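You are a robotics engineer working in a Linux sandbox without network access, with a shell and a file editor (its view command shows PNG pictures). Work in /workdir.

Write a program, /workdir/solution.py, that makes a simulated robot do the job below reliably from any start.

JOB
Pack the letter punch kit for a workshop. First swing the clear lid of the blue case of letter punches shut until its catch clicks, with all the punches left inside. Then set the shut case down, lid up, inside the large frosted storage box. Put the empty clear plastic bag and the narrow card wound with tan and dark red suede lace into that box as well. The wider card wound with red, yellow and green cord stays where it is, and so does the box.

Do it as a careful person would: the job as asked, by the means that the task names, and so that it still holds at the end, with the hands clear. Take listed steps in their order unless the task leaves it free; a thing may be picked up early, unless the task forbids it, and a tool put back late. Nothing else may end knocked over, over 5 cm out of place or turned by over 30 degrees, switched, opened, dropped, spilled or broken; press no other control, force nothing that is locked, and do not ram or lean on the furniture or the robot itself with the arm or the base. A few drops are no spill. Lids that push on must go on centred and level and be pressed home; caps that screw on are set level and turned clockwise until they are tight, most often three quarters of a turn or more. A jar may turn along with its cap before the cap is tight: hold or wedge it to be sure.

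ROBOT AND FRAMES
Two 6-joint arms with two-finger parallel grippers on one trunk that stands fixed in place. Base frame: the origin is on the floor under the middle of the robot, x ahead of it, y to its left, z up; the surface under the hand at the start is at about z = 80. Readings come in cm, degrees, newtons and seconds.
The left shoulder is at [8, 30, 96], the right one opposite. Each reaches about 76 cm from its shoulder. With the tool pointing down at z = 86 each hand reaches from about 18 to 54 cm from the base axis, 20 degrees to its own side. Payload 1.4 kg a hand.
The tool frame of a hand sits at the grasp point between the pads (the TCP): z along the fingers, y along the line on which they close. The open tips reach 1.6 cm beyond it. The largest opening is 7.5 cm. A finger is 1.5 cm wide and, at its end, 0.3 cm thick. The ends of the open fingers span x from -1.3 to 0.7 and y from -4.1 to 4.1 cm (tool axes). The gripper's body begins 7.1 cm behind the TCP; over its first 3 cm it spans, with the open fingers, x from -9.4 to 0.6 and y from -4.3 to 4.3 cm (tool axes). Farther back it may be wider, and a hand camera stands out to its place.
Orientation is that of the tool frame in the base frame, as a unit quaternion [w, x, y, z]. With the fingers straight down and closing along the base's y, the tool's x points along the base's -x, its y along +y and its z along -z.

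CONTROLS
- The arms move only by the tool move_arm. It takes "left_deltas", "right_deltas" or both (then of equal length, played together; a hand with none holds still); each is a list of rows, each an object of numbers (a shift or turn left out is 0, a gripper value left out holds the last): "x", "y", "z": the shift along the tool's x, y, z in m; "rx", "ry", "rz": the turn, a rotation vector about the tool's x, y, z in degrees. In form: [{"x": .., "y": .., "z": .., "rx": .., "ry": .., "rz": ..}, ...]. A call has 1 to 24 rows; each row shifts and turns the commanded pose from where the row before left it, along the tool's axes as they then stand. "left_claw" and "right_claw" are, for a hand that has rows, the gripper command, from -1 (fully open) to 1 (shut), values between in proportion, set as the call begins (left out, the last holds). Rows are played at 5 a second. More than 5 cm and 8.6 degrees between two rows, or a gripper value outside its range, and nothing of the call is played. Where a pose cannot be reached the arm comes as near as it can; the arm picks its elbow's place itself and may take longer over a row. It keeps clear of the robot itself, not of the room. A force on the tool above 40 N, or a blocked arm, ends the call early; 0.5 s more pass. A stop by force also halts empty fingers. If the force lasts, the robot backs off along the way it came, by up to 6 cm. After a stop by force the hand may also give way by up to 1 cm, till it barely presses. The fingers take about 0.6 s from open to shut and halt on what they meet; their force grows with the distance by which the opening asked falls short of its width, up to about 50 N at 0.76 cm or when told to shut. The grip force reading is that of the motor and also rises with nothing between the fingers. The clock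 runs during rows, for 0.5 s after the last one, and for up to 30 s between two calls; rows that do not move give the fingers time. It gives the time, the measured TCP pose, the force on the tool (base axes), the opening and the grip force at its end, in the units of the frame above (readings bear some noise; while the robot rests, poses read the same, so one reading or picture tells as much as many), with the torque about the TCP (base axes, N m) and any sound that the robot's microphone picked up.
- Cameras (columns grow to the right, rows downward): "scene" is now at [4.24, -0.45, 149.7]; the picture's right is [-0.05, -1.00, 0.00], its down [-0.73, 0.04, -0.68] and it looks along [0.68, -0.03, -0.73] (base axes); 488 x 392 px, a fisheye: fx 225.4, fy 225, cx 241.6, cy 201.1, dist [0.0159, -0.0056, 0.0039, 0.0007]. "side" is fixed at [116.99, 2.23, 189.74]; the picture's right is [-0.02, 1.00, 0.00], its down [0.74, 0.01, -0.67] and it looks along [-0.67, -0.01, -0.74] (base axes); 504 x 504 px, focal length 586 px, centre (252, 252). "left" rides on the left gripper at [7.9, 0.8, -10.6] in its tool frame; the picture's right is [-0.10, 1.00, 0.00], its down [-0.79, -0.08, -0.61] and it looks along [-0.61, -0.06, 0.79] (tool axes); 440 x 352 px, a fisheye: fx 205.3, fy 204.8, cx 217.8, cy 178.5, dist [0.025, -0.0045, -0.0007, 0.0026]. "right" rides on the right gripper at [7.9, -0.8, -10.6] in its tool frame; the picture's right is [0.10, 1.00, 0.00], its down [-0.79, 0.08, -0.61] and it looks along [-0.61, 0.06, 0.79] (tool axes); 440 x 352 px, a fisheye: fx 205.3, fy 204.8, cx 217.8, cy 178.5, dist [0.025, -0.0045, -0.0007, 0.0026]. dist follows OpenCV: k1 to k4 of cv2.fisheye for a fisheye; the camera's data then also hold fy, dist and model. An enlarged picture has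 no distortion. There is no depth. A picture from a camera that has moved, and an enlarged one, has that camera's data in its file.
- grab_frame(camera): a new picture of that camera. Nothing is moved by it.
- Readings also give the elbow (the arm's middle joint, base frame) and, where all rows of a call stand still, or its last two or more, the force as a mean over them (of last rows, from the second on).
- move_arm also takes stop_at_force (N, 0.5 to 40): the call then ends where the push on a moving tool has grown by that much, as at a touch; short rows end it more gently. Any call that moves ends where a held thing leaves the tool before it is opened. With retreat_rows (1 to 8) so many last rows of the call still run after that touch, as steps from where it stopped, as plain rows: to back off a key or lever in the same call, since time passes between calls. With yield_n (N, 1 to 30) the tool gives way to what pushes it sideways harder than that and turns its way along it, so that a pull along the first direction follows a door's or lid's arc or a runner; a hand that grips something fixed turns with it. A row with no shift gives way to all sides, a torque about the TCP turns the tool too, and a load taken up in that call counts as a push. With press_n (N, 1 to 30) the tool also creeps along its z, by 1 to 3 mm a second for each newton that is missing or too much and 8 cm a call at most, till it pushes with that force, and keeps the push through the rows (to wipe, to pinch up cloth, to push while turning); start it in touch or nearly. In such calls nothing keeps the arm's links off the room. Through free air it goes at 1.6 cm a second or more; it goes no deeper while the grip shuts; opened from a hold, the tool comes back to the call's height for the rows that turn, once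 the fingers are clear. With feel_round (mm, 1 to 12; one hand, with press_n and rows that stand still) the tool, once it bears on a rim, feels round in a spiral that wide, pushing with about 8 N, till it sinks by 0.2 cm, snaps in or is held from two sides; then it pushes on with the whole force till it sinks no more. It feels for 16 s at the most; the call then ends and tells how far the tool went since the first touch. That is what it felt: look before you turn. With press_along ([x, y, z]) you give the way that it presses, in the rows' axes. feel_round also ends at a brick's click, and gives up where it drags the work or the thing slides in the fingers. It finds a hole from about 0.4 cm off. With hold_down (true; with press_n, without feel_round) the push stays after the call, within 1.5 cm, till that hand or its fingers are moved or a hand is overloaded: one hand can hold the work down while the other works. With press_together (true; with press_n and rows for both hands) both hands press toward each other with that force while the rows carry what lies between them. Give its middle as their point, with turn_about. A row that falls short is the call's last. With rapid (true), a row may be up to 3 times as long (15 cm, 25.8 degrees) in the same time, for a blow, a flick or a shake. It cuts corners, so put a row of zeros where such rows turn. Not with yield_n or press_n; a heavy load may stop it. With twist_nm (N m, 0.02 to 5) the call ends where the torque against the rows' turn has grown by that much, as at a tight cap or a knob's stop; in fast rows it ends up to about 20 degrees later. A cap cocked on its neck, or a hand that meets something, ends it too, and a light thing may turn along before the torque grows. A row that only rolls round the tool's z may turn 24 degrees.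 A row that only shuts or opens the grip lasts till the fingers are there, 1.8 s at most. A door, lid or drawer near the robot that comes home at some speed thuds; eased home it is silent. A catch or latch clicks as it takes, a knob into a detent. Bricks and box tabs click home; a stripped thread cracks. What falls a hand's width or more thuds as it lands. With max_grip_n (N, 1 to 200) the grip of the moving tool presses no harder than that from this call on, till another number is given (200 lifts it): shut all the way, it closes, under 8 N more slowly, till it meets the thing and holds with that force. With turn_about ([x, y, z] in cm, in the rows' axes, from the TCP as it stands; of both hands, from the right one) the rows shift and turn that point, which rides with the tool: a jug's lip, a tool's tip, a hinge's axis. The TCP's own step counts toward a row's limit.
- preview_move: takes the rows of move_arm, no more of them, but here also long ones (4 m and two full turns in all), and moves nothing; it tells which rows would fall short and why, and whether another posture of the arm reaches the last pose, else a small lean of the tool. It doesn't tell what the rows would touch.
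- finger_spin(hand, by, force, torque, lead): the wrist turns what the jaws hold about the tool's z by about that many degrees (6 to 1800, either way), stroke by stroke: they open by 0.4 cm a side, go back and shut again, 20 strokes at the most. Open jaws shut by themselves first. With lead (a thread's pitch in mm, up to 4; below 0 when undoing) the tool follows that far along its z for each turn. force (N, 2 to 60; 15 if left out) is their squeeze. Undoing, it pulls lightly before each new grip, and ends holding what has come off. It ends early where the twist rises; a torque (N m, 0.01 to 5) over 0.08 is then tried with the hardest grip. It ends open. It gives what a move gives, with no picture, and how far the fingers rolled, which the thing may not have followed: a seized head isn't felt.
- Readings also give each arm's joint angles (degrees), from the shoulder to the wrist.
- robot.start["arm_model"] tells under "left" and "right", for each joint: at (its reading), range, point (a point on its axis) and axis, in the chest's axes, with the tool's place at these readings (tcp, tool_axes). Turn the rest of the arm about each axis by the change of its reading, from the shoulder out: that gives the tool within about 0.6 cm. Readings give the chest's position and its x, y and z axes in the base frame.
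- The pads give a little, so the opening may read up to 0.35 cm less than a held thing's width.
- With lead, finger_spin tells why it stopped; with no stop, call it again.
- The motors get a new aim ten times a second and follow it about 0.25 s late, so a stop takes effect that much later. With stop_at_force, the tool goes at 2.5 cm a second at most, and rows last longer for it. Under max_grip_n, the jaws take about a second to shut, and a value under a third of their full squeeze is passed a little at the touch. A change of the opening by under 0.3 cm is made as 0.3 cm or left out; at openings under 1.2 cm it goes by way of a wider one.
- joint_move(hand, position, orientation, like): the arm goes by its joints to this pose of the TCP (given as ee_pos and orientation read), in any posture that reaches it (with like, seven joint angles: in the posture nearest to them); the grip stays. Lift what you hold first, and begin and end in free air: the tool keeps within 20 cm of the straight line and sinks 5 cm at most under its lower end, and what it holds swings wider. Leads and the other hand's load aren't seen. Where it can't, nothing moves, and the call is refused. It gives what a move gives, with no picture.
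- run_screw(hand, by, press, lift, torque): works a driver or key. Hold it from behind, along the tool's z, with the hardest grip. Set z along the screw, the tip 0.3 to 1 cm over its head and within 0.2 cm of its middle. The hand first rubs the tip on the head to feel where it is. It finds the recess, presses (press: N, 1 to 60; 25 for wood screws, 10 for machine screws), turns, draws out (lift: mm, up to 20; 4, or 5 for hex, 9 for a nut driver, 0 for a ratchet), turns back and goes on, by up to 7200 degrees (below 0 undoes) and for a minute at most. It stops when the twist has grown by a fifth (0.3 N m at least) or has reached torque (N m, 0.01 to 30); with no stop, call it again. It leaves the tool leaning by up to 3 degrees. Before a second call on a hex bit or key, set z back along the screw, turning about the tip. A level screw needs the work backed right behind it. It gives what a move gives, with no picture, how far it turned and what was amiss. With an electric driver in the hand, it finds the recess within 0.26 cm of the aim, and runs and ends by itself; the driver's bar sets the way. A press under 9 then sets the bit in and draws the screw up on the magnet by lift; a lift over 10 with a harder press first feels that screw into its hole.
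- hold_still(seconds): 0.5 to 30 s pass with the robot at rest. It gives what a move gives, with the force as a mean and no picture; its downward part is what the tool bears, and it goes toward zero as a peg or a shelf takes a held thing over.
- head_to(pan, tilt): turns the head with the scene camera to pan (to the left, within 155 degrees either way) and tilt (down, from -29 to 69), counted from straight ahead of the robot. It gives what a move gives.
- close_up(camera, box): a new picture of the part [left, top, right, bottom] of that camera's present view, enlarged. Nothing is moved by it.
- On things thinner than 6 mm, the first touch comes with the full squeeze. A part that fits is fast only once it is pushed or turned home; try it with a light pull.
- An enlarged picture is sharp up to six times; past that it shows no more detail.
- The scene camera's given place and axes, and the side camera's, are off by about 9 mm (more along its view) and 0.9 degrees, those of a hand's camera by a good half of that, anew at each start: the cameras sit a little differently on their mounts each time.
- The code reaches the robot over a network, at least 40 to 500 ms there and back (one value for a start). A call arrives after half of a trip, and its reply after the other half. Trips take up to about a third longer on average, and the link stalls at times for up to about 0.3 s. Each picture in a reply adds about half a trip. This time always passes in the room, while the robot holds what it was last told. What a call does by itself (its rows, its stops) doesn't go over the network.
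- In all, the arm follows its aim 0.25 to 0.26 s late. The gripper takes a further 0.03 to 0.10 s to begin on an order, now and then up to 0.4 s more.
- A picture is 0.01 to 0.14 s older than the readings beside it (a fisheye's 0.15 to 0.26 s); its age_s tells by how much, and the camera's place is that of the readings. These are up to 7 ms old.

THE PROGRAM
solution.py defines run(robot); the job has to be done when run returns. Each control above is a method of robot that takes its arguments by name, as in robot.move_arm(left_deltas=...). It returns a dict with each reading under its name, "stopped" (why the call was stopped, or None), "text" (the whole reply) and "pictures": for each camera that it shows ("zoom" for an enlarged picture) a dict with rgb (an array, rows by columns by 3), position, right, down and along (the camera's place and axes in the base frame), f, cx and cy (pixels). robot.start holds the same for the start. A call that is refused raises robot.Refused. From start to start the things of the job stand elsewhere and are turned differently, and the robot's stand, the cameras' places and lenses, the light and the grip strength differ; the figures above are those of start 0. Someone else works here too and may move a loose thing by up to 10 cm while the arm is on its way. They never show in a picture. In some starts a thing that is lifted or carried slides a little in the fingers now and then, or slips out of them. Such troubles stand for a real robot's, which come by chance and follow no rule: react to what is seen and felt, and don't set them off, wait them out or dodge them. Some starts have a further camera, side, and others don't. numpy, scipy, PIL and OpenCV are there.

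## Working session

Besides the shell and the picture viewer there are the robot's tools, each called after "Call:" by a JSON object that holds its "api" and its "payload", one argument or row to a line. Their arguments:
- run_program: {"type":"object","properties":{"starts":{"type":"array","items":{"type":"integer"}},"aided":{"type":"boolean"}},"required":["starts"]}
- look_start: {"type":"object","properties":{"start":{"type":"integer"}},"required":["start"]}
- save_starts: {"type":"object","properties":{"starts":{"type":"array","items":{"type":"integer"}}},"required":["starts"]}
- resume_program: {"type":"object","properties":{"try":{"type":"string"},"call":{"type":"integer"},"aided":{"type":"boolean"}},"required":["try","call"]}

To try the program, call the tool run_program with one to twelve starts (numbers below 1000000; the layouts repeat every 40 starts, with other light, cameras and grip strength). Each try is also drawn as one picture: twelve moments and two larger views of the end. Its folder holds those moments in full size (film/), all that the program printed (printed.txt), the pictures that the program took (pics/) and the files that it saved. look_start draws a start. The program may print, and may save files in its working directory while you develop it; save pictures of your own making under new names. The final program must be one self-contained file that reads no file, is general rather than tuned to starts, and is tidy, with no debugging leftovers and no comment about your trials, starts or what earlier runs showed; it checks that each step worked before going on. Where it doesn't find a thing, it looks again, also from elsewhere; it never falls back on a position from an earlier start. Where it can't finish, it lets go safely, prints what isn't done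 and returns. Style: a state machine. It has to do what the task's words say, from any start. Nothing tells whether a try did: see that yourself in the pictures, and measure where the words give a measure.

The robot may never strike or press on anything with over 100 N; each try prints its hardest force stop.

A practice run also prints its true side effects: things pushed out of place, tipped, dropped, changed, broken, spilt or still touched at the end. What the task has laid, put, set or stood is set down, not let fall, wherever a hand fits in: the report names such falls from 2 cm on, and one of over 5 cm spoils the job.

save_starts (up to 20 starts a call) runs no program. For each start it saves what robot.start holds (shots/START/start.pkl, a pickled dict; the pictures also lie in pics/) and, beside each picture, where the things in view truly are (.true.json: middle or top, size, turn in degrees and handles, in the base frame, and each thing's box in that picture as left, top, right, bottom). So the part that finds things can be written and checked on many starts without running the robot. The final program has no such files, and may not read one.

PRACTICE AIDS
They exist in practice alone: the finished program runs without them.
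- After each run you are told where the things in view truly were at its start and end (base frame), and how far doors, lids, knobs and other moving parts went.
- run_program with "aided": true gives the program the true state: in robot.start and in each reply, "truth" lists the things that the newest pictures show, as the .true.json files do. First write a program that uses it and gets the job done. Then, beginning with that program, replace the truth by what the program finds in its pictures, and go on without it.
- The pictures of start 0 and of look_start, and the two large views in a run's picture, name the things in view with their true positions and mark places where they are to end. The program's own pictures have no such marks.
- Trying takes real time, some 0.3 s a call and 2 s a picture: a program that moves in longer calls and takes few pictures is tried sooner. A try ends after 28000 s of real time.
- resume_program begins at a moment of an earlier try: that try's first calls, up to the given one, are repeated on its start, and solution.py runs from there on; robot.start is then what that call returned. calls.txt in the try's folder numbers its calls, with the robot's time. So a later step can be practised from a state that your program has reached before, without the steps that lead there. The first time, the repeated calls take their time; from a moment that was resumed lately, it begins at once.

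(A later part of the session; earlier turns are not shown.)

```bash
cd /workdir/dev; cat src/c_picture.py src/d_things.py
```

```text
# ---------------------------------------------------------------- pictures

@dataclass
class Picture:
    rgb: np.ndarray
    camera: Pose
    focal: np.ndarray
    centre: np.ndarray
    fisheye: list

    @staticmethod
    def read(data):
        axes = Rotation.from_matrix(np.array([data["right"], data["down"], data["along"]]).T).as_matrix()
        return Picture(data["rgb"].astype(np.float32), Pose(np.array(data["position"]), axes),
                       np.array([data["f"], data.get("fy", data["f"])]), np.array([data["cx"], data["cy"]]),
                       data["dist"] if data.get("model") == "fisheye" else None)

    def project(self, points):
        local = self.camera.inverse()(points)
        if self.fisheye is None:
            return self.centre + self.focal * local[..., :2] / np.maximum(local[..., 2:], 1e-3)
        radius = np.maximum(np.linalg.norm(local[..., :2], axis=-1, keepdims=True), 1e-9)
        angle = np.minimum(np.arctan2(radius, local[..., 2:]), 1.5)
        bent = angle * np.polyval([*self.fisheye[::-1], 1.0], angle ** 2)
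        return self.centre + self.focal * local[..., :2] * bent / radius

    def sample(self, points):
        """Colours at a two-dimensional array of points; not a number outside the picture."""
        pixels = self.project(points).astype(np.float32)
        return cv2.remap(self.rgb, pixels, None, cv2.INTER_LINEAR, borderValue=(np.nan,) * 4)

    def blurred(self, sigma):
        return replace(self, rgb=cv2.GaussianBlur(self.rgb, (0, 0), sigma))


def polyline(corners, spacing=1.2):
    corners = np.array(corners, float)
    return np.vstack([np.linspace(a, b, int(np.linalg.norm(b - a) / spacing) + 2)
                      for a, b in zip(corners, corners[1:])])


def edge(start, end, bright, spacing=0.4):
    """Points along a straight edge, each with the direction to its bright side and that of the edge."""
    points = polyline([start, end], spacing)
    along = (points[-1] - points[0]) / np.linalg.norm(points[-1] - points[0])
    normal = bright - along * (along @ bright)
    return np.stack(np.broadcast_arrays(points, normal / np.linalg.norm(normal), along), 1)


def fit_edges(picture, pose, edges, tone, reaches, doubt, smear=0.0):
    """Move a model's edges onto those of the picture; gives the pose and the share of points that agree.

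    tone turns colours into brightness, reaches are the search widths of the rounds, doubt is how far
    the pose may be off in three shifts and three turns, and smear averages along the edges.
    """
    points, normals, tangents = edges.transpose(1, 0, 2)
    doubt, change = np.array(doubt, float), np.zeros(6)

    def moved(amounts):
        return pose.moved(amounts[:3] * doubt[:3], amounts[3:] * doubt[3:])

    for reach in reaches:
        now = moved(change)
        offsets = np.linspace(-reach, reach, 33)
        lines = points[:, None] + offsets[:, None] * normals[:, None]
        profile = np.mean([tone(picture.sample(now(lines + shift * tangents[:, None])))
                           for shift in np.linspace(-smear, smear, 7 if smear else 1)], axis=0)
        slope = np.nan_to_num(ndimage.gaussian_filter1d(profile, 1.5, axis=1, order=1, mode="nearest"))
        peak = np.maximum(slope - 0.6 * slope.max(1, keepdims=True), 0) ** 2
        peak *= np.abs(np.arange(33) - slope.argmax(1)[:, None]) <= 3
        found = peak @ offsets / np.maximum(peak.sum(1), 1e-12)
        strength = np.clip(slope.max(1) / (np.percentile(slope.max(1), 60) + 1e-9), 0, 1)
        target = picture.project(now(points + found[:, None] * normals))
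        along = picture.project(now(points + 0.05 * tangents)) - picture.project(now(points))
        across = along[:, ::-1] * [1, -1] / (np.linalg.norm(along, axis=1, keepdims=True) + 1e-9)
        scale = np.abs(((picture.project(now(points + normals * reach / 6))
                         - picture.project(now(points))) * across).sum(1)) + 0.2

        def misses(amounts):
            return ((picture.project(moved(amounts)(points)) - target) * across).sum(1) / scale

        weight = strength
        for _ in range(4):
            change = optimize.least_squares(lambda amounts: np.r_[weight * misses(amounts), amounts], change,
                                            method="lm", max_nfev=30).x
            weight = strength / np.sqrt(1 + misses(change) ** 2) ** 1.5
    return moved(change), float(np.mean((np.abs(misses(change)) < 1.5) & (strength > 0.25)))


def tones(rgb):
    """Brightness and two measures of hue; a colour cast only adds a constant to each."""
    r, g, b = np.moveaxis(np.log(np.asarray(rgb, np.float32) + 20), -1, 0)
    return np.stack([(r + g + b) / 3, r - b, 2 * (r - g)], -1)


def grid(low, high, cell, z):
    x, y = np.meshgrid(*(np.arange(a, b + cell / 2, cell) for a, b in zip(low[:2], high[:2])), indexing="ij")
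    return np.stack([x, y, np.full_like(x, z)], -1)


def top_view(picture, points):
    """The tones of a picture at a grid of points, smoothed to the grid's cell."""
    middle = points[len(points) // 2, points.shape[1] // 2]
    cell = picture.focal[0] * (points[1, 0, 0] - points[0, 0, 0]) / np.linalg.norm(middle - picture.camera.p)
    return tones(picture.blurred(0.4 * cell).sample(points))


class Look:
    """A thing seen from above, made of level patches (x0, x1, y0, y1, z, colour); later ones cover earlier."""

    def __init__(self, *patches):
        bounds = np.array([patch[:4] for patch in patches])
        points = grid(bounds[:, ::2].min(0) + 0.1, bounds[:, 1::2].max(0), 0.2, np.nan).reshape(-1, 3)
        colours = np.zeros_like(points)
        for x0, x1, y0, y1, z, colour in patches:
            covered = ((points[:, :2] >= (x0, y0)) & (points[:, :2] < (x1, y1))).all(1)
            points[covered, 2], colours[covered] = z, colour
        used = np.isfinite(points[:, 2])
        self.points, self.tones = points[used], tones(colours[used])
        self.tones -= self.tones.mean(0)
        self.z = float(np.median(self.points[:, 2]))

    def search(self, picture, low, high, floor, count=1, cell=0.5):
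        """The places between two corners that are most like the thing, each the best of its neighbourhood."""
        reach = int(np.linalg.norm(self.points[:, :2], axis=1).max() / cell) + 8
        points = grid(np.subtract(low[:2], reach * cell), np.add(high[:2], reach * cell), cell, floor + self.z)
        image = top_view(picture, points)
        image = np.nan_to_num(image - np.nanmedian(image, axis=(0, 1)))
        ray = points.mean((0, 1)) - picture.camera.p
        yaws, scores = np.arange(0, 360, 8), []
        for yaw in yaws:
            turned = self.points @ rot(yaw * UP).T
            flat = turned[:, :2] - (turned[:, 2:] - self.z) * np.clip(ray[:2] / ray[2], -1, 1)
            cells = tuple(np.clip(np.round(flat / cell).astype(int) + reach, 0, 2 * reach).T)
            weight, pattern = np.zeros((2 * reach + 1,) * 2), np.zeros((2 * reach + 1,) * 2 + (3,))
            np.add.at(weight, cells, 1.0)
            np.add.at(pattern, cells, self.tones)
            agree = sum(cv2.filter2D(image[..., i], -1, pattern[..., i]) for i in range(3))
            spread = (cv2.filter2D((image ** 2).sum(-1), -1, weight)
                      - (cv2.filter2D(image, -1, weight) ** 2).sum(-1) / weight.sum())
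            scores.append(self.correlation(agree, spread)[reach:-reach, reach:-reach])
        best = np.max(scores, 0)
        peaks = np.argwhere(best == ndimage.maximum_filter(best, int(8 / cell)))
        peaks = peaks[np.argsort(-best[tuple(peaks.T)])[:count]]
        return [Pose.flat(*points[i + reach, j + reach, :2], floor, yaws[np.argmax([s[i, j] for s in scores])])
                for i, j in peaks]

    def correlation(self, agree, spread):
        power = (self.tones ** 2).sum()
        return agree / np.sqrt((np.maximum(spread, 0) + 0.05 * power) * power)

    def refine(self, picture, pose):
        """The correlation and the pose after shifting and turning it in its own plane to fit best."""
        smooth = picture.blurred(0.15 * picture.focal[0] / np.linalg.norm(pose.p - picture.camera.p))

        def moved(change):
            return pose @ Pose.flat(change[0], change[1], 0.0, 8 * change[2])

        def misfit(change):
            seen = tones(smooth.sample(moved(change)(self.points)[None]))[0]
            seen = np.nan_to_num(seen - np.nan_to_num(seen).sum(0) / max(np.isfinite(seen[:, 0]).sum(), 1))
            return -self.correlation((seen * self.tones).sum(), (seen ** 2).sum())

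        fit = climb(misfit, 3, 0.5)
        return -float(fit.fun), moved(fit.x)


def climb(misfit, count, step):
    return optimize.minimize(misfit, np.zeros(count), method="Nelder-Mead", options=dict(
        initial_simplex=step * (np.vstack([np.zeros(count), np.eye(count)]) - 0.25), xatol=0.02, fatol=1e-3))


# ---------------------------------------------------------------- what the things look like

WOOD = (200, 160, 105)
X, Y = np.eye(3)[:2]

# The case: x points to its hinge, and the label on its shut lid has a white part and a dark band.
LID_TOP = 5.65
LABEL_X, LABEL_Y = (-3.26, 1.19, 3.13), (-4.45, 7.37)
SHUT_CASE = Look((-3.0, 3.0, -7.6, 0.0, 4.6, (65, 65, 62)), (3.0, 4.4, -4.0, 7.0, LID_TOP, WOOD),
                 (*LABEL_X[:2], *LABEL_Y, LID_TOP, (240, 230, 200)), (*LABEL_X[1:], *LABEL_Y, LID_TOP, (55, 53, 48)))
OPEN_CASE = Look((-6.0, 5.0, -10.0, 10.0, 1.8, WOOD), (-4.0, 3.6, -8.4, 8.4, 1.8, (55, 58, 60)),
                 (6.7, 8.2, -4.4, 7.3, 9.0, (240, 230, 200)))
LABEL_EDGES = np.vstack(
    [edge((x, LABEL_Y[0] + 0.4, LID_TOP), (x, LABEL_Y[1] - 0.4, LID_TOP), bright)
     for x, bright in zip(LABEL_X, (X, -X, X))]
    + [edge((LABEL_X[0] + 0.3, y, LID_TOP), (LABEL_X[1] - 0.3, y, LID_TOP), bright, 0.2)
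       for y, bright in zip(LABEL_Y, (Y, -Y))])

# The narrow card: dark red, tan and black lace, then a grey tab with a pale label toward its y.
LACE_CARD = Look((-4.2, 4.2, -6.4, 6.4, 1.4, WOOD), (-2.9, 2.9, -5.3, 5.3, 1.2, (80, 76, 60)),
                 (-1.3, 1.7, 1.2, 3.9, 1.2, (170, 160, 130)), (-3.0, 3.0, -4.9, -3.0, 2.1, (85, 45, 35)),
                 (-3.0, 3.0, -3.0, -0.7, 2.2, (165, 120, 75)), (-3.0, 3.0, -0.7, 0.8, 2.1, (65, 55, 42)))

# The outline of the open fingers as a hand camera sees them, in the tool frame.
FINGER_EDGES = np.vstack([part for side in (1, -1) for part in (
    edge((0.6, side * 4.13, 1.2), (0.6, side * 4.54, -1.0), side * Y, 0.2),
    edge((0.6, side * 4.54, -1.0), (0.6, side * 5.38, -3.0), side * Y, 0.2),
    edge((-1.16, side * 3.75, 0.8), (-3.07, side * 3.75, -2.0), -side * Y, 0.2),
    edge((0.6, side * 3.8, 1.65), (0.6, side * 3.98, 1.65), UP, 0.03))])


def warmth(rgb):
    return np.log(np.maximum(2 * rgb[..., 0] - rgb[..., 2], 1) + 8)


def whiteness(rgb):
    return np.sqrt(rgb @ np.float32([0.2, 0.2, 0.6]))
```

```bash
cd /workdir/dev; cat src/e_plan.py src/f_job.py
```

```text
# ---------------------------------------------------------------- planning

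# Box: origin under its middle, y along its length. Half sizes are (across, along).
BOX_RIM_Z = 10.5
BOX_FLOOR_Z = 0.3
BOX_INNER_FLOOR = np.array([7.2, 15.0])
BOX_INNER_RIM = np.array([8.1, 15.85])
BOX_OUTER_RIM = np.array([8.65, 16.4])


@dataclass
class Kind:
    """How a thing is handled. Its origin lies under its middle and y runs along its length."""
    name: str
    half: tuple        # half width and half length
    height: float
    grip_z: float      # height of the grasp point over its underside
    grip_y: tuple      # grasp places along its length, the best first
    widths: tuple      # openings that show it to be in the fingers
    force: float
    release: float     # opening that lets it go
    drop_z: float      # height of the grasp point over the support when it is let go
    carry_z: float     # height of the grasp point in transit
    sag: float         # how far its weight pulls the hand down

    def grasps(self):
        """Tool poses in the thing's frame, each with a cost."""
        rolls = (0, -7, 7) if self.sag == 0 else (0,)
        return [(Pose(np.array([0.0, y, self.grip_z]), rot([0, roll, 0]) @ tool_axes(yaw, tilt)),
                 0.1 * abs(y - self.grip_y[0]) + 0.006 * abs(tilt - 15) + 0.08 * abs(roll))
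                for y in self.grip_y for yaw in (90, -90) for tilt in range(-5, 45, 5) for roll in rolls]


CASE = Kind("case", (3.7, 8.5), 5.65, 3.3, (0.0, -0.8, 0.8), (6.6, 7.4), 200, 7.5, 3.3, 96.5, 2.0)
BAG = Kind("bag", (6.0, 6.0), 4.0, 2.0, (0.0,), (0.05, 1.5), 200, 4.0, 3.6, 100.0, 0.0)
CARD = Kind("card", (3.2, 5.6), 2.4, 2.2, (-1.0, 0.0, -2.0), (5.2, 6.8), 12, 7.2, 2.2, 96.0, 0.0)
KINDS = (CASE, BAG, CARD)


def hand_outline(opening):
    """Points on the outside of the fingers, body and camera, in the tool frame."""
    inner = opening / 2
    one_side = polyline([(0.8, inner + 0.3, 1.6), (0.5, inner + 2.7, -5.3), (0.5, inner + 2.7, -6.4),
                         (-9.9, inner + 2.5, -6.4), (-9.9, inner + 2.5, -5.2), (-5.5, inner + 2.0, -3.8),
                         (-0.4, inner + 0.3, 1.6)], 1.6)
    one_side = np.vstack([one_side, [(-9.4, 4.3, -10.0), (0.6, 4.3, -10.0)]])
    camera = np.array([8.7, 0.0, -11.8]) + np.vstack([np.eye(3), -np.eye(3)]) * [1.8, 2.2, 1.8]
    return np.vstack([one_side, one_side * [1, -1, 1], camera, polyline([(-1, 0, -11.4), (7, 0, -11.2)], 2.0),
                      polyline([(-9.4, 0, -7), (-9.4, 0, -13), (-7.3, 0, -20)], 3.0)])


def outside(points, half):
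    """Signed distance from a rectangle round the origin, measured along its axes."""
    return (np.abs(points[..., :2]) - half).max(-1)


@dataclass
class Bench:
    """What was seen last: the box, the things by name, and where the top is bare."""
    box: Pose = None
    things: dict = field(default_factory=dict)
    lid_shut: bool = False
    is_bare: object = None

    def in_box(self, pose):
        return outside(self.box.inverse()(pose.p), BOX_INNER_FLOOR) < 0 and pose.p[2] < TABLE_Z + BOX_RIM_Z

    def clearance(self, points, inside, without=None):
        """Least distance of each set of points from the box, the table and the case."""
        local = self.box.inverse()(points)
        if inside:
            share = np.clip(local[..., 2:] / BOX_RIM_Z, 0, 1)
            wall = -outside(local, BOX_INNER_FLOOR + share * (BOX_INNER_RIM - BOX_INNER_FLOOR))
        else:
            wall = outside(local, BOX_OUTER_RIM)
        gap = np.maximum(wall, local[..., 2] - BOX_RIM_Z)
        if without is not CASE and CASE.name in self.things:
            local = self.things[CASE.name].inverse()(points)
            gap = np.minimum(gap, np.maximum(outside(local, CASE.half), local[..., 2] - CASE.height))
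        return gap.min(-1)


@dataclass
class Transfer:
    kind: Kind
    hand: Hand
    grasp: Pose
    source: Pose
    target: Pose
    into_box: bool


class Planner:
    """Chooses hand, grasp and place. A score is about the least clearance in cm; reach counts alike."""

    GOOD = 0.9
    USABLE = 0.2

    def __init__(self, hands):
        self.hands = hands

    def lid_sweep(self, case, lid_down):
        """The hand and the poses that swing the lid down (or only press it, if it is down)."""
        tips = case([(x, 3.0, z) for x, z in LID_WAY[-1 if lid_down else 0:]])
        options = []
        for hand in self.hands:
            bearing = azimuth(tips[0] - hand.arm.base)
            for roll in (0, -45, 45, -90, 90):
                for lean in range(15, 60, 5):
                    R = hand.arm.leaned(Pose(tips[0], tool_axes(bearing + roll)), lean).R
                    way = tips - R @ FINGERTIP
                    room = hand.arm.margin(np.vstack([way, way[-1] - 4 * UP]), np.array([R] * (len(way) + 1))).min()
                    camera = (R @ [8.7, 0.0, -11.8])[2] - 6.0
                    score = min(room / 6, camera, 1.5) - 0.02 * lean - 0.004 * abs(roll) - 0.004 * abs(bearing)
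                    options.append((score, hand, [Pose(p, R) for p in way]))
        return max(options, key=lambda option: option[0])[1:]

    @staticmethod
    def reach(hand, kind, p, R, straight):
        arm = hand.arm
        low = np.minimum(arm.margin(p, R), arm.margin(p + straight * UP, R))
        top = p * [1, 1, 0] + (kind.carry_z + kind.sag) * UP
        out = (p - arm.base) * [1, 1, 0]
        axis = np.cross(out / np.linalg.norm(out, axis=-1, keepdims=True), UP)
        high = np.max([arm.margin(top, rot(lean * axis) @ R) for lean in (0, 12, 24)], axis=0)
        return np.minimum(low, high + 3) / 6

    def scores(self, bench, kind, hand, places, picking, inside):
        """Score of each grasp (columns) with the thing at each of the places (rows)."""
        grasps = kind.grasps()
        lift = 0.0 if picking else kind.drop_z - kind.grip_z
        p = np.vstack([place([g.p for g, _ in grasps]) for place in places]) + lift * UP
        R = np.vstack([place.R @ np.array([g.R for g, _ in grasps]) for place in places])
        straight = kind.height - kind.grip_z + 3.0 if picking else 3.0 + kind.sag
        score = np.minimum(self.reach(hand, kind, p, R, straight), 2.0)
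        some = score > -0.5
        points = hand_outline(7.5 if picking else kind.release) @ R[some].transpose(0, 2, 1) + p[some, None]
        score[some] = np.minimum(score[some], bench.clearance(points, inside, kind))
        return score.reshape(len(places), -1) - [cost for _, cost in grasps]

    @staticmethod
    def box_places(bench, kind):
        """Places in the box with a cost each: the case at one end, the rest in the room that it leaves."""
        box = bench.box
        if kind is CASE:
            along = BOX_INNER_FLOOR[1] - CASE.half[1] - 0.5
            return [(box @ Pose.flat(0, end * along, BOX_FLOOR_Z, yaw + skew), 0.1 * abs(skew))
                    for end in (1, -1) for yaw in (0, 180) for skew in (0, -6, 6)]
        case = bench.things[CASE.name]
        middle = box.inverse()(case.p)[1]
        end = -np.sign(middle) or 1.0
        near, far = end * middle + CASE.half[1], BOX_INNER_FLOOR[1] + 0.2
        places = []
        if far - near > 2 * CARD.half[1] or kind is BAG:
            shifts, skews = ((0.0, -1.0), (0, -15, 15)) if kind is BAG else ((0.0,), (0, -5, 5))
            places = [(box @ Pose.flat(0, end * ((near + far) / 2 + shift), BOX_FLOOR_Z, yaw + skew),
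                       0.01 * abs(skew) + 0.1 * abs(shift))
                      for shift in shifts for yaw in (0, 180) for skew in skews]
        return places + [(case @ Pose.flat(0, 0, CASE.height, yaw), 1.6) for yaw in (0, 180)]

    def box_scores(self, bench, kind, hand):
        places, costs = zip(*self.box_places(bench, kind))
        return places, self.scores(bench, kind, hand, places, False, True) - np.array(costs)[:, None]

    def room_left(self, bench, case_place):
        """How well the card could be put in after the case has gone to this place."""
        later = Bench(bench.box, {CASE.name: case_place})
        return max(self.box_scores(later, CARD, hand)[1].max() for hand in self.hands)

    @staticmethod
    def table_places(bench, kind):
        """Free places on the table where a thing may be passed on or gripped anew."""
        outline = polyline(np.array([(1, 1), (1, -1), (-1, -1), (-1, 1), (1, 1), (-1, -1)]) * kind.half, 2.0)
        outline = np.c_[outline, np.zeros(len(outline))]
        own = bench.things[kind.name].inverse()
        places = []
        for x in np.arange(28.0, 52.0, 3.0):
            for y in np.arange(-21.0, 22.0, 3.0):
                for yaw in range(0, 360 if kind is CARD else 180, 15):
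                    place = Pose.flat(x, y, TABLE_Z, yaw)
                    points = place(outline)
                    if outside(bench.box.inverse()(points), BOX_OUTER_RIM).min() < 2.5:
                        continue
                    others = [(k, bench.things[k.name]) for k in KINDS if k is not kind and k.name in bench.things]
                    if any(outside(pose.inverse()(points), k.half).min() < 1.5 for k, pose in others):
                        continue
                    if (bench.is_bare(points) | (outside(own(points), kind.half) < 2.5)).all():
                        places.append(place)
        return places

    def plan(self, bench, kind):
        """The next transfer of the thing: into the box if one hand can do that well, else to a better place."""
        source = bench.things[kind.name]
        sources = [source.moved(0, yaw * UP) for yaw in (range(0, 180, 15) if kind is BAG else (0,))]
        grasps = [grasp for grasp, _ in kind.grasps()]
        picks, puts, options = {}, {}, []
        for hand in self.hands:
            picks[hand] = self.scores(bench, kind, hand, sources, True, bench.in_box(source))
            places, put = self.box_scores(bench, kind, hand)
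            if kind is CASE:
                put = np.minimum(put, [[self.room_left(bench, place) + 0.3] for place in places])
            puts[hand] = put.max(0)
            options.append(self.best(kind, hand, grasps, sources, picks[hand], places, put, True))
        score, transfer = max(options, key=lambda option: option[0])
        places = self.table_places(bench, kind) if score < self.GOOD else []
        if places:
            onward = np.max([np.minimum(self.scores(bench, kind, hand, places, True, False), puts[hand]).max(1)
                             for hand in self.hands], axis=0)
            useful = np.flatnonzero(onward > max(onward.max() - 0.3, score + 0.3))
            places = [places[i] for i in useful]
            way = np.array([0.004 * np.linalg.norm(place.p - source.p) for place in places])
            for hand in self.hands if places else ():
                put = np.minimum(self.scores(bench, kind, hand, places, False, False), onward[useful, None] - 0.3)
                options.append(self.best(kind, hand, grasps, sources, picks[hand], places, put - way[:, None], False))
            score, transfer = max(options, key=lambda option: option[0])
        self.score = score
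        return transfer if score > self.USABLE else None

    @staticmethod
    def best(kind, hand, grasps, sources, pick, places, put, into_box):
        first, second = pick.max(0), put.max(0)
        both = np.minimum(first, second)
        g = np.argmax(both + 0.1 * (first + second))
        return both[g], Transfer(kind, hand, grasps[g], sources[pick[:, g].argmax()],
                                 places[put[:, g].argmax()], into_box)


# ---------------------------------------------------------------- the job

class State(Enum):
    PREPARE = auto()
    SURVEY = auto()
    SHUT_LID = auto()
    PLAN = auto()
    APPROACH = auto()
    GRASP = auto()
    CARRY = auto()
    SET_DOWN = auto()
    RELEASE = auto()
    RECOVER = auto()
    GIVE_UP = auto()
    DONE = auto()


# The way of the shut fingertips from behind the open lid to above its front, as (x, z) in the case's frame.
LID_WAY = ((12.0, 4.6), (5.5, 8.6), (2.0, 8.6), (-1.2, 7.3))
FINGERTIP = np.array([0.0, 0.0, 1.6])
MOST_TRIES = 7


class Job:
    def __init__(self, robot):
        self.link = Link(robot)
        self.hands = [Hand(self.link, "left"), Hand(self.link, "right")]
        self.eyes = Eyes(self.link, self.hands)
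        self.planner = Planner(self.hands)
        self.bench = Bench()
        self.latched = False
        self.tries = Counter()
        self.kind = None
        self.transfer = None

    def run(self):
        state = State.PREPARE
        while state is not State.DONE:
            state = self.step(state)

    def step(self, state):
        return getattr(self, state.name.lower())()

    def left_to_do(self):
        things = self.bench.things
        return [kind for kind in KINDS if kind.name not in things or not self.bench.in_box(things[kind.name])]

    def prepare(self):
        for hand in self.hands:
            hand.park()
        self.eyes.prepare()
        return State.SURVEY

    def survey(self):
        for hand in self.hands:
            hand.park()
        self.bench = self.eyes.survey()
        self.latched &= self.bench.lid_shut
        if self.latched and not self.left_to_do():
            return State.DONE
        return State.PLAN if self.latched else State.SHUT_LID

    def shut_lid(self):
        self.tries["lid"] += 1
        if self.tries["lid"] > MOST_TRIES:
            return State.GIVE_UP
        case = self.bench.things[CASE.name]
        hand, way = self.planner.lid_sweep(case, self.bench.lid_shut)
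        hand.grip(0.0)
        column = hand.column(way[0], TRAVEL_Z)
        hand.travel(column[-1])
        seen = self.eyes.from_hand(hand, CASE, case)
        if seen is None or np.linalg.norm(seen.p[:2] - case.p[:2]) > 3.0:
            return State.SURVEY
        clicks = self.link.clicks
        if hand.follow(column[::-1] + way[:1], speed=2.5) and hand.follow(way, speed=1.2):
            for depth in (2.4, 1.0, 1.0, 1.0):
                if not hand.follow([hand.aim.moved(-depth * UP)], speed=0.5, still=1) or self.link.clicks > clicks:
                    break
        self.latched = self.link.clicks > clicks
        hand.rise(TRAVEL_Z)
        return State.SURVEY

    def plan(self):
        self.kind = self.left_to_do()[0]
        self.tries[self.kind.name] += 1
        if self.tries[self.kind.name] > MOST_TRIES:
            return State.GIVE_UP
        self.transfer = self.planner.plan(self.bench, self.kind)
        return State.APPROACH if self.transfer else State.GIVE_UP

    def approach(self):
        transfer, kind, hand = self.transfer, self.kind, self.transfer.hand
        hand.grip(7.5)
        above = (kind.height - kind.grip_z + FINGERTIP[2] + 1.3) * UP
        column = hand.column((transfer.source @ transfer.grasp).moved(above), TRAVEL_Z)
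        hand.travel(column[-1])
        for last in (False, True):
            seen = self.eyes.from_hand(hand, kind, transfer.source)
            if seen is None or np.linalg.norm(seen.p[:2] - transfer.source.p[:2]) > 3.0:
                return State.SURVEY
            transfer.source = seen
            goal = (seen @ transfer.grasp).moved(above)
            if not last:
                hand.follow(hand.column(goal, TRAVEL_Z)[::-1] + [goal.moved(0.8 * UP)], speed=2.5)
            hand.settle(goal)
        return State.GRASP

    def grasp(self):
        transfer, kind, hand = self.transfer, self.kind, self.transfer.hand
        if hand.lower(transfer.source @ transfer.grasp, 1.8) > 0.7:
            return State.RECOVER
        hand.grip(0.0, kind.force)
        if not self.holding():
            return State.RECOVER
        transfer.grasp = transfer.source.inverse() @ hand.pose
        self.eyes.from_hand(hand, kind, transfer.source)
        return State.CARRY

    def holding(self):
        return self.kind.widths[0] < self.transfer.hand.width < self.kind.widths[1]

    def carry(self):
        transfer, kind, hand = self.transfer, self.kind, self.transfer.hand
        height = kind.carry_z + kind.sag
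        if not hand.rise(height, speed=2.0) or not self.holding():
            return State.RECOVER
        column = hand.column(self.release_pose().moved((3.0 + kind.sag) * UP), height)
        if not hand.follow(hand.swing(hand.aim, column[-1]), speed=3.0, still=1) or not self.holding():
            return State.RECOVER
        self.eyes.check_hold(hand, kind, transfer)
        return State.SET_DOWN

    def release_pose(self):
        return (self.transfer.target @ self.transfer.grasp).moved((self.kind.drop_z - self.kind.grip_z) * UP)

    def set_down(self):
        transfer, kind, hand = self.transfer, self.kind, self.transfer.hand
        goal = self.release_pose()
        ready = goal.moved(3.0 * UP)
        inward = 0.0
        if kind is CASE and transfer.into_box:
            inward = self.bench.box.p - transfer.target.p
            inward = 2.5 * inward * [1, 1, 0] / np.linalg.norm(inward)
        start = ready.moved(inward + kind.sag * UP)
        column = hand.column(start, kind.carry_z + kind.sag)
        if not hand.follow(column[::-1] + [start], speed=1.5) or not self.holding():
            return State.RECOVER
        if kind is CASE and transfer.into_box:
            hand.settle(goal.moved(inward + 1.5 * UP), 0.3)
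            hand.settle(goal.moved(1.5 * UP), 0.2)
        else:
            hand.settle(ready, 0.2)
        left = hand.lower(goal.moved(-0.4 * UP), 1.6)
        for _ in range(4 if kind.sag else 0):
            if hand.lag < 0.2:
                hand.follow([hand.aim.moved(-0.8 * UP)], speed=1.0, still=1)
        if kind.sag:
            hand.follow([hand.pose.moved(-0.4 * UP)], speed=1.0, still=1)
        self.left = left
        return State.RELEASE

    def release(self):
        transfer, kind, hand = self.transfer, self.kind, self.transfer.hand
        hand.grip(kind.release)
        hand.settle(hand.pose.moved((kind.height - kind.grip_z + FINGERTIP[2] + 1.3) * UP), 1.0)
        self.eyes.from_hand(hand, kind, transfer.target)
        hand.rise(TRAVEL_Z, speed=2.5)
        return State.SURVEY

    def recover(self):
        hand = self.transfer.hand
        hand.grip(7.5)
        hand.rise(TRAVEL_Z, speed=2.0)
        return State.SURVEY

    def give_up(self):
        print("Not done:", "lid" * (not self.latched), [kind.name for kind in self.left_to_do()])
        return State.DONE


def run(robot):
    Job(robot).run()
```

```bash
cd /workdir/dev; cat dbg.py aid.py load.py build.sh t_box2.py t_box.py; cd ..; python3 dev/summ.py; ls runs
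```

```text
import pickle as _pk, os as _os
_LOG=[]
def log(*a):
    with open('log.txt','a') as f: print(*a,file=f)
_call=Link.call
def _logged(self,control,**kw):
    r=_call(self,control,**kw)
    self.n=getattr(self,'n',0)+1
    if r.get('truth'): self.truth=r['truth']
    if r.get('pictures'):
        tag=getattr(self,'tag','')
        _pk.dump({'pic':list(r['pictures'].values())[0],'cam':kw['camera'],'read':{k:v for k,v in self.readings.items() if k not in('pictures','text','truth','arm_model')},'truth':r.get('truth')},open(f'p{self.n:03d}_{kw["camera"]}{tag}.pkl','wb'))
    if control=='move_arm':
        h='left' if 'left_deltas' in kw else 'right'
        ex=[l for l in r['text'].split('\n') if not l.startswith(('left_','right_','chest','head','clock','left joints','right joints','truth'))]
        aim=getattr(self,'hands',{}).get(h)
        d='' if aim is None else f"lag={(aim.pose.p-aim.aim.p).round(2)} {rotvec(aim.pose.R@aim.aim.R.T).round(1)} dq={(np.array(r[h+'_joint angles'])[[0,1,3,4,5,6]]-aim.arm.joints(aim.aim.p,aim.aim.R)).round(1)}"
        log(f"[{self.n}] t={r['clock']} {h} rows={len(kw[h+'_deltas'])} p={r[h+'_ee_pos']} {d} F={r[h+'_ft_force']} w={r[h+'_width']} g={r[h+'_finger_force']}",r['stopped'] or '',ex or '')
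    return r
Link.call=_logged
_hinit=Hand.__init__
def _hi(self,link,side):
    _hinit(self,link,side); link.hands={**getattr(link,'hands',{}),side:self}
Hand.__init__=_hi
def truth(link,name):
    for t in getattr(link,'truth',link.robot.start.get('truth')):
        if t['name']==name and 'centre' in t: return t
_step=Job.step
def _ls(self,state):
    t=self.transfer
    log('==',state.name,*((t.kind.name,t.hand.side,'src',t.source.p.round(1),round(t.source.yaw),'tgt',t.target.p.round(1),round(t.target.yaw),'box' if t.into_box else 'table','tilt',round(np.degrees(np.arcsin(-t.grasp.R[2,0])))) if state is State.APPROACH else ()))
    return _step(self,state)
Job.step=_ls


class Eyes:
    """Truth-fed stand-in that takes the same pictures."""
    def __init__(s,link,hands):
        s.link=link;s.hands=hands;s.T={};s.note(link.robot.start)
    def note(s,r=None):
        for t in (r or {}).get('truth') or getattr(s.link,'truth',[]):
            if t['name']!='letter punch' and 'top' not in t: s.T[t['name']]=t
    def prepare(s):
        for h in s.hands:
            s.link.tag='_cal';s.link.picture(h.side);s.link.picture(h.side,[120,90,320,230])
        s.link.call('head_to',pan=0,tilt=60);s.link.tag='_full'; s.full=s.link.picture('scene');s.n=0
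    def zoom(s,x0,x1,y0,y1,z1,tag):
        u=s.full.project(np.array([[x,y,z] for x in(x0,x1) for y in(y0,y1) for z in(80,z1)]))
        s.link.tag=tag;s.link.picture('scene',[int(v) for v in(*u.min(0),*u.max(0))]);s.note()
    def poses(s):
        T=s.T;c=T['letter punch case'];b=T['frosted storage box'];k=T['suede lace card'];g=T['clear cord bag']
        case=Pose.flat(*c['centre'][:2],c['foot_top_z'][0],c['yaw']+90)@Pose.flat(0.2,0,0,0)
        return Pose.flat(*b['centre'][:2],80,wrap(b['yaw']+90,180)),{'case':case,'bag':Pose.flat(*g['centre'][:2],80,0),'card':Pose.flat(*k['centre'][:2],k['foot_top_z'][0],k['yaw'])}
    def survey(s):
        s.n+=1
        s.zoom(24,62,-76,-16,91,'_R');s.zoom(24,62,-28,28,86,'_M');s.zoom(22,62,14,68,84,'_L')
        box,th=s.poses()
        for n,p,(dx,dy,z) in (('case',th['case'],(9,11,90)),('box',box,(14,19,91)),('bag',th['bag'],(11,11,84)),('card',th['card'],(8,8,83))):
            if s.n==1 or n==getattr(s,'last','case') or (n=='box' and s.n>2):
                x,y,_=p.p;s.zoom(x-dx,x+dx,y-dy,y+dy,z,'_'+n)
        if s.n==1: s.cx=th['case'].p[0]
        log('TRUTH',{n:(t['centre'],t.get('yaw'),t.get('tilt'),t.get('now'),t.get('top_z')) for n,t in s.T.items()})
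        return Bench(box,th,s.T['punch case lid']['now']<8,lambda P:np.abs(P[...,0]-s.cx)<12.5)
    def from_hand(s,hand,kind,guess):
        s.link.tag='_'+kind.name;s.link.picture(hand.side);s.note();s.last=kind.name
        p=s.poses()[1][kind.name]
        if kind is BAG: p=Pose(p.p,guess.R)
        log('  seen',kind.name,p.p.round(2),round(p.yaw),'moved',(p.p-guess.p).round(1))
        return p
    def check_hold(s,hand,kind,transfer):
        s.link.tag='_hold'+kind.name;s.link.picture(hand.side);s.note()
        log('  held',[(t['centre'],t.get('yaw'),t.get('tilt')) for n,t in s.T.items() if kind.name in n and 'lid' not in n],'expected',(hand.pose@transfer.grasp.inverse()).p.round(1))
        if transfer.into_box:
            x,y,_=s.poses()[0].p;s.zoom(x-22,x+22,y-28,y+28,91,'_boxheld')
import pickle,glob,json,os,time
_D=os.path.dirname(os.path.abspath(__file__))
for _f in sorted(glob.glob(_D+'/src/*.py')): exec(compile(open(_f).read(),_f,'exec'))
def truths(s):
    T={}
    for f in glob.glob(f'{_D}/../shots/{s%40}/pics/*.true.json'):
        for t in json.load(open(f))['things']:
            if t['name']!='letter punch' and 'top' not in t: T[t['name']]=t
    return T
def bench_from(T):
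    c=T['letter punch case'];b=T['frosted storage box'];k=T['suede lace card'];g=T['clear cord bag']
    case=Pose.flat(*c['centre'][:2],c['foot_top_z'][0],c['yaw']+90); case=case@Pose.flat(0.2,0,0,0)
    return Bench(Pose.flat(*b['centre'][:2],80,wrap(b['yaw']+90,180)),{'case':case,'bag':Pose.flat(*g['centre'][:2],80,0),'card':Pose.flat(*k['centre'][:2],k['foot_top_z'][0],k['yaw'])},T['punch case lid']['now'])
class FakeRobot:
    def __init__(s,n): s.start=pickle.load(open(f'{_D}/../shots/{n}/start.pkl','rb'))
def P(f):
    d=pickle.load(open(f,'rb')); p=Picture.read(d['pic']); p.d=d; p.name=f.split('runs/')[-1][:-4]
    p.T={t['name']:t for t in d['truth'] or [] if t['name']!='letter punch' and 'top' not in t}
    if d['cam'] in('left','right'):
        r=d['read'];w,x,y,z=r[d['cam']+'_orientation'];p.tool=Pose(np.array(r[d['cam']+'_ee_pos']),Rotation.from_quat([x,y,z,w]).as_matrix())
    return p
def G(pat): return sorted(glob.glob(_D+'/../runs/'+pat))
def draw(p,pts,col=(0,255,0),im=None,s=1):
    if im is None: im=cv2.resize(np.clip(p.rgb,0,255).astype(np.uint8)[:,:,::-1],None,fx=s,fy=s,interpolation=cv2.INTER_CUBIC)
    for u in p.project(np.reshape(pts,(-1,3))):
        if np.isfinite(u).all(): cv2.circle(im,tuple(int(v) for v in ((u+.5)*s-.5)*16),8,col,-1,cv2.LINE_AA,4)
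    return im
from mont import mont
def calib(d):
    out={}
    for f in glob.glob(d+'/p00[68]_*cal.pkl'):
        p=P(f);p.camera=p.tool.inverse()@p.camera
        out[p.d['cam']]=fit_edges(p,Pose(np.zeros(3)),FINGER_EDGES,warmth,(0.9,0.5,0.25,0.15),(0.4,0.4,0.4,0.6,0.6,0.6))[0]
    return out
def fixcam(p,C):
    p.camera=p.tool@C[p.d['cam']].inverse()@p.tool.inverse()@p.camera
#!/bin/bash
cat /workdir/dev/src/*.py "$@" > /workdir/solution.py; python3 -m py_compile /workdir/solution.py
from t_box import *
D=[]
for d in G('010_*')+G('009_*'):
    z=P(glob.glob(d+'/p015_*')[0]);t=z.T['frosted storage box'];q=Pose.flat(*t['centre'][:2],80,t['yaw']+90)
    D.append([z,pale(z,1.0),q,np.zeros(4),pale(z,2.0)])
dims=np.array([8.6,16.4,8.0,15.6,0.15,10.3])
def LL(dims,sp=1.0): return np.vstack([loop(dims[:2],dims[5],sp),loop(dims[2:4],dims[4],sp)])
def pose(e,v):
    ray=(e[2].p+5*UP-e[0].camera.p);ray/=-ray[2]
    return e[2].moved(np.r_[v[:2],0]-v[2]*ray,v[3]*UP)
for e in D:
    L=LL(dims,3.0);c=[(score(e[4],pose(e,np.array([x,y,z,0])),L,1.1,0.02),x,y,z) for x in np.arange(-2.4,2.5,.3) for y in np.arange(-3.6,3.7,.3) for z in(-1.5,0,1.5)]
    e[3][:3]=max(c)[1:]
for it in range(6):
    for e in D:
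        L=LL(dims)
        e[3]=optimize.minimize(lambda v:-score(e[1],pose(e,v),L,0.7,0.04),e[3],method='Nelder-Mead',options=dict(initial_simplex=e[3]+np.vstack([np.zeros(4),np.diag([.3,.3,1,1])]),xatol=.01,fatol=1e-4)).x
    for k,rg in ((2,0.5),(3,0.5),(0,.3),(1,.3),(5,.3)):
        c=[(np.mean([score(e[1],pose(e,e[3]),LL(dims+np.eye(6)[k]*o),0.7,0.04) for e in D]),o) for o in np.arange(-rg,rg+.01,.025)]
        dims[k]+=max(c)[1]
    print(dims.round(2),round(max(c)[0],3))
for e in D: print(e[0].name,e[3].round(2),round(score(e[1],pose(e,e[3]),LL(dims),0.7),2),round(score(e[1],pose(e,e[3]),loop(dims[:2],dims[5],1),0.7),2))
print(np.mean([e[3] for e in D],0),np.std([e[3] for e in D],0))
mont([draw(e[0],pose(e,e[3])(LL(dims)[:,0]))[60:430] for e in D[:12]],'../view/a.png',4,0.95,labels=['']*24)
from load import *
def loop(half,z,sp,cut=1.8):
    parts=[]
    for turn in (0,90,180,270):
        a,b=(0,1) if turn%180==0 else (1,0);R=rot(turn*UP)
        n=int(2*(16,8)[a]/sp)+1
        pts=np.linspace(R@[half[a],-half[b]+cut,z],R@[half[a],half[b]-cut,z],n)
        parts.append(np.stack(np.broadcast_arrays(pts,R@X),1))
    return np.vstack(parts)
def pale(p,sig):
    t=-tones(p.rgb)[...,1]
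    return replace(p,rgb=cv2.GaussianBlur(t,(0,0),sig))
def score(pp,q,L,w,soft=0.012):
    v=pp.sample(q(L[:,0,None]+np.array([-w,0,w])[:,None]*L[:,1,None]))
    return np.nan_to_num(np.tanh((v[:,1]-(v[:,0]+v[:,2])/2-0.3*np.abs(v[:,0]-v[:,2]))/soft)).mean()
if __name__=='__main__':
  D=[]
  for d in G('010_*')+G('009_*'):
    z=P(glob.glob(d+'/p015_*')[0]);t=z.T['frosted storage box'];q=Pose.flat(*t['centre'][:2],80,t['yaw']+90)
    D.append([z,pale(z,1.0),q,np.zeros(4)])
  dims=np.array([8.4,16.15,7.7,15.5,0.2])
  def LL(dims,sp=1.0): return np.vstack([loop(dims[:2],10.3,sp),loop(dims[2:4],dims[4],sp)])
  def pose(e,v):
      ray=(e[2].p+5*UP-e[0].camera.p);ray/=-ray[2]
      return e[2].moved(np.r_[v[:2],0]-v[2]*ray,v[3]*UP)
  for e in D:
      L=loop(dims[:2],10.3,2.0);c=[(score(e[1],pose(e,np.array([x,y,0,0])),L,0.9),x,y) for x in np.arange(-3.5,3.6,.3) for y in np.arange(-3.5,3.6,.3)]
      e[3][:2]=max(c)[1:]
  for it in range(4):
    for e in D:
        L=LL(dims) if it else loop(dims[:2],10.3,1.0)
        e[3]=optimize.minimize(lambda v:-score(e[1],pose(e,v),L,0.7,0.03),e[3],method='Nelder-Mead',options=dict(initial_simplex=e[3]+np.vstack([np.zeros(4),np.diag([.3,.3,1,1])]),xatol=.01,fatol=1e-4)).x
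    for k,rg in ((2,0.8),(3,0.8),(4,.4),(0,.3),(1,.3)):
        if k==1 and it<9: continue
        c=[(np.mean([score(e[1],pose(e,e[3]),LL(dims+np.eye(5)[k]*o),0.7,0.03) for e in D]),o) for o in np.arange(-rg,rg+.01,.05)]
        dims[k]+=max(c)[1]
    print(dims.round(2),round(max(c)[0],3))
  for e in D: print(e[0].name,e[3].round(2),round(score(e[1],pose(e,e[3]),LL(dims),0.7),2),round(score(e[1],pose(e,e[3]),loop(dims[:2],10.3,1),0.7),2))
  print(np.mean([e[3] for e in D],0),np.std([e[3] for e in D],0))
  mont([draw(e[0],pose(e,e[3])(LL(dims)[:,0]))[60:430] for e in D[:12]],'../view/a.png',4,0.95,labels=['']*24)
0 case [42.3, 5.0] box [37.9, -24.3] -3.0 card [33.9, 41.3] -62.0 R 40 89 sc (392, 488) 225 [  4.  -0. 150.] h (352, 440) 205
1 case [42.3, 5.0] box [37.9, -22.9] 12.0 card [46.4, 49.2] -132.0 R 40 88 sc (392, 488) 225 [  4.   1. 149.] h (352, 440) 205
2 case [42.3, 5.0] box [40.8, -27.8] -1.0 card [44.3, 43.9] -1.0 R 40 88 sc (392, 488) 225 [  1.  -2. 147.] h (352, 440) 205
3 case [42.3, -15.0] box [37.8, -55.5] -5.0 card [48.9, 23.7] 69.0 R 40 88 sc (392, 488) 225 [  5.  -1. 149.] h (352, 440) 205
4 case [42.3, 5.0] box [38.6, -25.6] 18.0 card [50.0, 43.0] 178.0 R 40 88 sc (392, 488) 225 [  1.   2. 147.] h (352, 440) 205
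5 case [42.3, 5.0] box [39.5, -27.2] 16.0 card [38.3, 45.8] -118.0 R 40 88 sc (392, 488) 225 [  4.  -1. 150.] h (352, 440) 205
6 case [42.3, -5.0] box [40.1, -44.4] -31.0 card [34.4, 28.0] 37.0 R 31 88 sc (392, 488) 225 [  1.  -1. 147.] h (352, 440) 205
7 case [42.3, 5.0] box [37.7, -22.8] 4.0 card [47.9, 49.5] -175.0 R 40 89 sc (392, 488) 225 [  4.  -1. 150.] h (352, 440) 205
8 case [37.3, 0.0] box [37.5, -28.4] 13.0 card [31.4, 43.2] -143.0 R 40 89 sc (392, 488) 225 [  1.  -2. 147.] h (352, 440) 205
9 case [37.3, 5.0] box [36.4, -28.3] 6.0 card [31.6, 43.2] 54.0 R 40 89 sc (392, 488) 225 [  1.   2. 147.] h (352, 440) 205
10 case [47.3, 0.0] box [45.6, -38.7] 11.0 card [39.1, 42.3] 70.0 R 40 88 sc (392, 488) 225 [  4.  -1. 150.] h (352, 440) 205
11 case [47.3, -10.0] box [45.4, -38.2] -19.0 card [54.6, 29.3] 149.0 R 31 88 sc (392, 488) 225 [  2.  -1. 147.] h (352, 440) 205
12 case [42.3, 0.0] box [39.7, -29.2] -2.0 card [47.8, 36.0] -115.0 R 40 88 sc (392, 488) 225 [  1.  -0. 147.] h (352, 440) 205
13 case [37.3, 10.0] box [37.5, -20.0] 0.0 card [28.5, 49.0] 155.0 R 40 89 sc (392, 488) 225 [  2.   2. 147.] h (352, 440) 205
14 case [42.3, 10.0] box [39.9, -19.5] 29.0 card [35.1, 55.6] 104.0 R 40 89 sc (392, 488) 225 [  1.   1. 147.] h (352, 440) 205
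15 case [37.3, 0.0] box [37.5, -30.0] 0.0 card [37.6, 36.9] -47.0 R 40 88 sc (392, 488) 225 [  2.  -1. 148.] h (352, 440) 205
16 case [42.3, 5.0] box [38.0, -22.7] 2.0 card [50.4, 46.6] -74.0 R 40 89 sc (392, 488) 225 [  1.   0. 147.] h (352, 440) 205
17 case [47.3, 0.0] box [44.9, -30.1] 0.0 card [39.2, 44.2] 96.0 R 40 88 sc (392, 488) 225 [  5.  -0. 151.] h (352, 440) 205
18 case [37.3, 0.0] box [39.9, -30.1] 0.0 card [46.3, 36.8] 76.0 R 40 87 sc (392, 488) 225 [  1.  -0. 147.] h (352, 440) 205
19 case [42.3, 5.0] box [39.5, -32.8] -16.0 card [40.9, 52.4] -171.0 R 40 89 sc (392, 488) 225 [  2.   1. 147.] h (352, 440) 205
20 case [47.3, -10.0] box [45.4, -47.5] -16.0 card [40.9, 33.6] -180.0 R 31 88 sc (392, 488) 225 [  1.  -1. 147.] h (352, 440) 205
21 case [47.3, 5.0] box [49.3, -28.9] -11.0 card [42.5, 35.2] -88.0 R 31 88 sc (392, 488) 225 [  3.  -1. 148.] h (352, 440) 205
22 case [42.3, -15.0] box [39.5, -51.9] 12.0 card [47.3, 22.2] -61.0 R 31 88 sc (392, 488) 225 [  4.  -3. 150.] h (352, 440) 205
23 case [42.3, 10.0] box [37.2, -17.5] 4.0 card [46.8, 52.7] 156.0 R 50 87 sc (392, 488) 225 [  1.   1. 147.] h (352, 440) 205
24 case [42.3, 5.0] box [39.0, -28.8] -19.0 card [45.8, 43.9] -146.0 R 40 88 sc (392, 488) 225 [  1.   1. 147.] h (352, 440) 205
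25 case [42.3, 10.0] box [42.5, -27.1] 13.0 card [47.3, 50.3] 50.0 R 40 88 sc (392, 488) 225 [  3.  -2. 148.] h (352, 440) 205
27 case [42.3, 5.0] box [40.6, -32.1] -15.0 card [44.3, 46.1] 115.0 R 40 88 sc (392, 488) 225 [  3.  -1. 148.] h (352, 440) 205
28 case [42.3, -15.0] box [40.5, -53.9] 18.0 card [48.3, 20.7] 85.0 R 40 89 sc (392, 488) 225 [  2.   0. 148.] h (352, 440) 205
29 case [42.3, 0.0] box [45.1, -43.3] -5.0 card [35.3, 44.9] 172.0 R 31 88 sc (392, 488) 225 [  1.  -1. 147.] h (352, 440) 205
30 case [47.3, 0.0] box [45.2, -38.2] 7.0 card [50.1, 43.1] 21.0 R 40 88 sc (392, 488) 225 [  4.   0. 150.] h (352, 440) 205
31 case [37.3, 5.0] box [38.0, -23.5] -12.0 card [39.0, 43.8] -159.0 R 31 89 sc (392, 488) 225 [  4.  -1. 150.] h (352, 440) 205
32 case [47.3, 0.0] box [46.9, -31.8] -19.0 card [50.8, 41.1] 105.0 R 30 88 sc (392, 488) 225 [  4.   1. 149.] h (352, 440) 205
33 case [37.3, 10.0] box [37.9, -26.0] 9.0 card [36.4, 40.7] -85.0 R 40 89 sc (392, 488) 225 [  4.  -2. 149.] h (352, 440) 205
34 case [42.3, 5.0] box [39.3, -31.4] 13.0 card [40.5, 50.1] 49.0 R 40 88 sc (392, 488) 225 [  1.   1. 147.] h (352, 440) 205
35 case [37.3, 0.0] box [36.9, -27.8] 11.0 card [39.6, 31.5] -101.0 R 40 89 sc (392, 488) 225 [  2.   0. 148.] h (352, 440) 205
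36 case [42.3, 5.0] box [45.2, -26.4] 5.0 card [37.9, 49.1] -125.0 R 40 88 sc (392, 488) 225 [  4.   1. 150.] h (352, 440) 205
37 case [42.3, 5.0] box [37.2, -22.7] 4.0 card [48.4, 50.3] -80.0 R 40 89 sc (392, 488) 225 [  4.  -2. 150.] h (352, 440) 205
38 case [47.3, 0.0] box [48.7, -32.0] -7.0 card [43.7, 38.8] -39.0 R 31 88 sc (392, 488) 225 [  4.   1. 150.] h (352, 440) 205
39 case [42.3, 5.0] box [39.8, -25.3] 2.0 card [37.9, 48.1] -123.0 R 40 89 sc (392, 488) 225 [  2.  -0. 147.] h (352, 440) 205
003_start0
004_start0
005_start0
006_start0
007_start0
008_start14
008_start23
008_start3
009_start0
010_start1
010_start10
010_start11
010_start13
010_start14
010_start2
010_start21
010_start22
010_start23
010_start3
010_start4
010_start6
```

View /workdir/start0/pics/000_side.png

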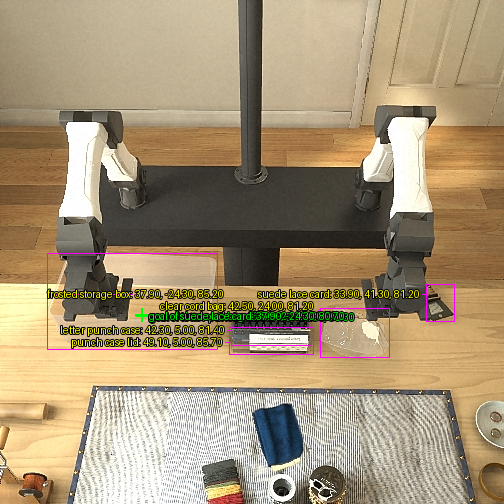

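```bash
cd /workdir/dev; ls ../runs/010_start3; python3 pm.py ../view/a.png 3 1.25 ../runs/010_start3/p010* ../runs/010_start6/p010* ../runs/010_start11/p010* ../runs/010_start14/p010* ../runs/010_start21/p010* ../runs/010_start22/p010*; cat pm.py mont.py
```

```text
calls.txt
film
film.png
log.txt
p005_left_cal.pkl
p006_left_cal.pkl
p007_right_cal.pkl
p008_right_cal.pkl
p010_scene_full.pkl
p011_scene_R.pkl
p012_scene_M.pkl
p013_scene_L.pkl
p014_scene_case.pkl
p015_scene_box.pkl
p016_scene_bag.pkl
p017_scene_card.pkl
pics
printed.txt
solution.py
import sys,pickle,glob
from mont import mont
fs=sys.argv[4:]
mont([pickle.load(open(f,'rb'))['pic']['rgb'][:,:,::-1].copy() for f in fs],sys.argv[1],int(sys.argv[2]),float(sys.argv[3]),labels=[f.split('runs/')[-1][:-4] for f in fs])
import sys,cv2,numpy as np
def mont(files,out,cols=3,scale=1.0,crop=None,labels=None):
    ims=[]
    for i,f in enumerate(files):
        im=cv2.imread(f) if isinstance(f,str) else f
        if crop: im=im[crop[1]:crop[3],crop[0]:crop[2]]
        im=cv2.resize(im,None,fx=scale,fy=scale,interpolation=cv2.INTER_CUBIC)
        lab=labels[i] if labels else (f[-28:] if isinstance(f,str) else '')
        cv2.putText(im,str(lab),(3,14),0,0.45,(0,255,255),1)
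        ims.append(im)
    h=max(i.shape[0] for i in ims);w=max(i.shape[1] for i in ims)
    rows=(len(ims)+cols-1)//cols
    M=np.zeros((rows*h,cols*w,3),np.uint8)
    for k,i in enumerate(ims): M[k//cols*h:k//cols*h+i.shape[0],k%cols*w:k%cols*w+i.shape[1]]=i
    cv2.imwrite(out,M)
if __name__=='__main__':
    mont(sys.argv[4:],sys.argv[1],int(sys.argv[2]),float(sys.argv[3]))
```

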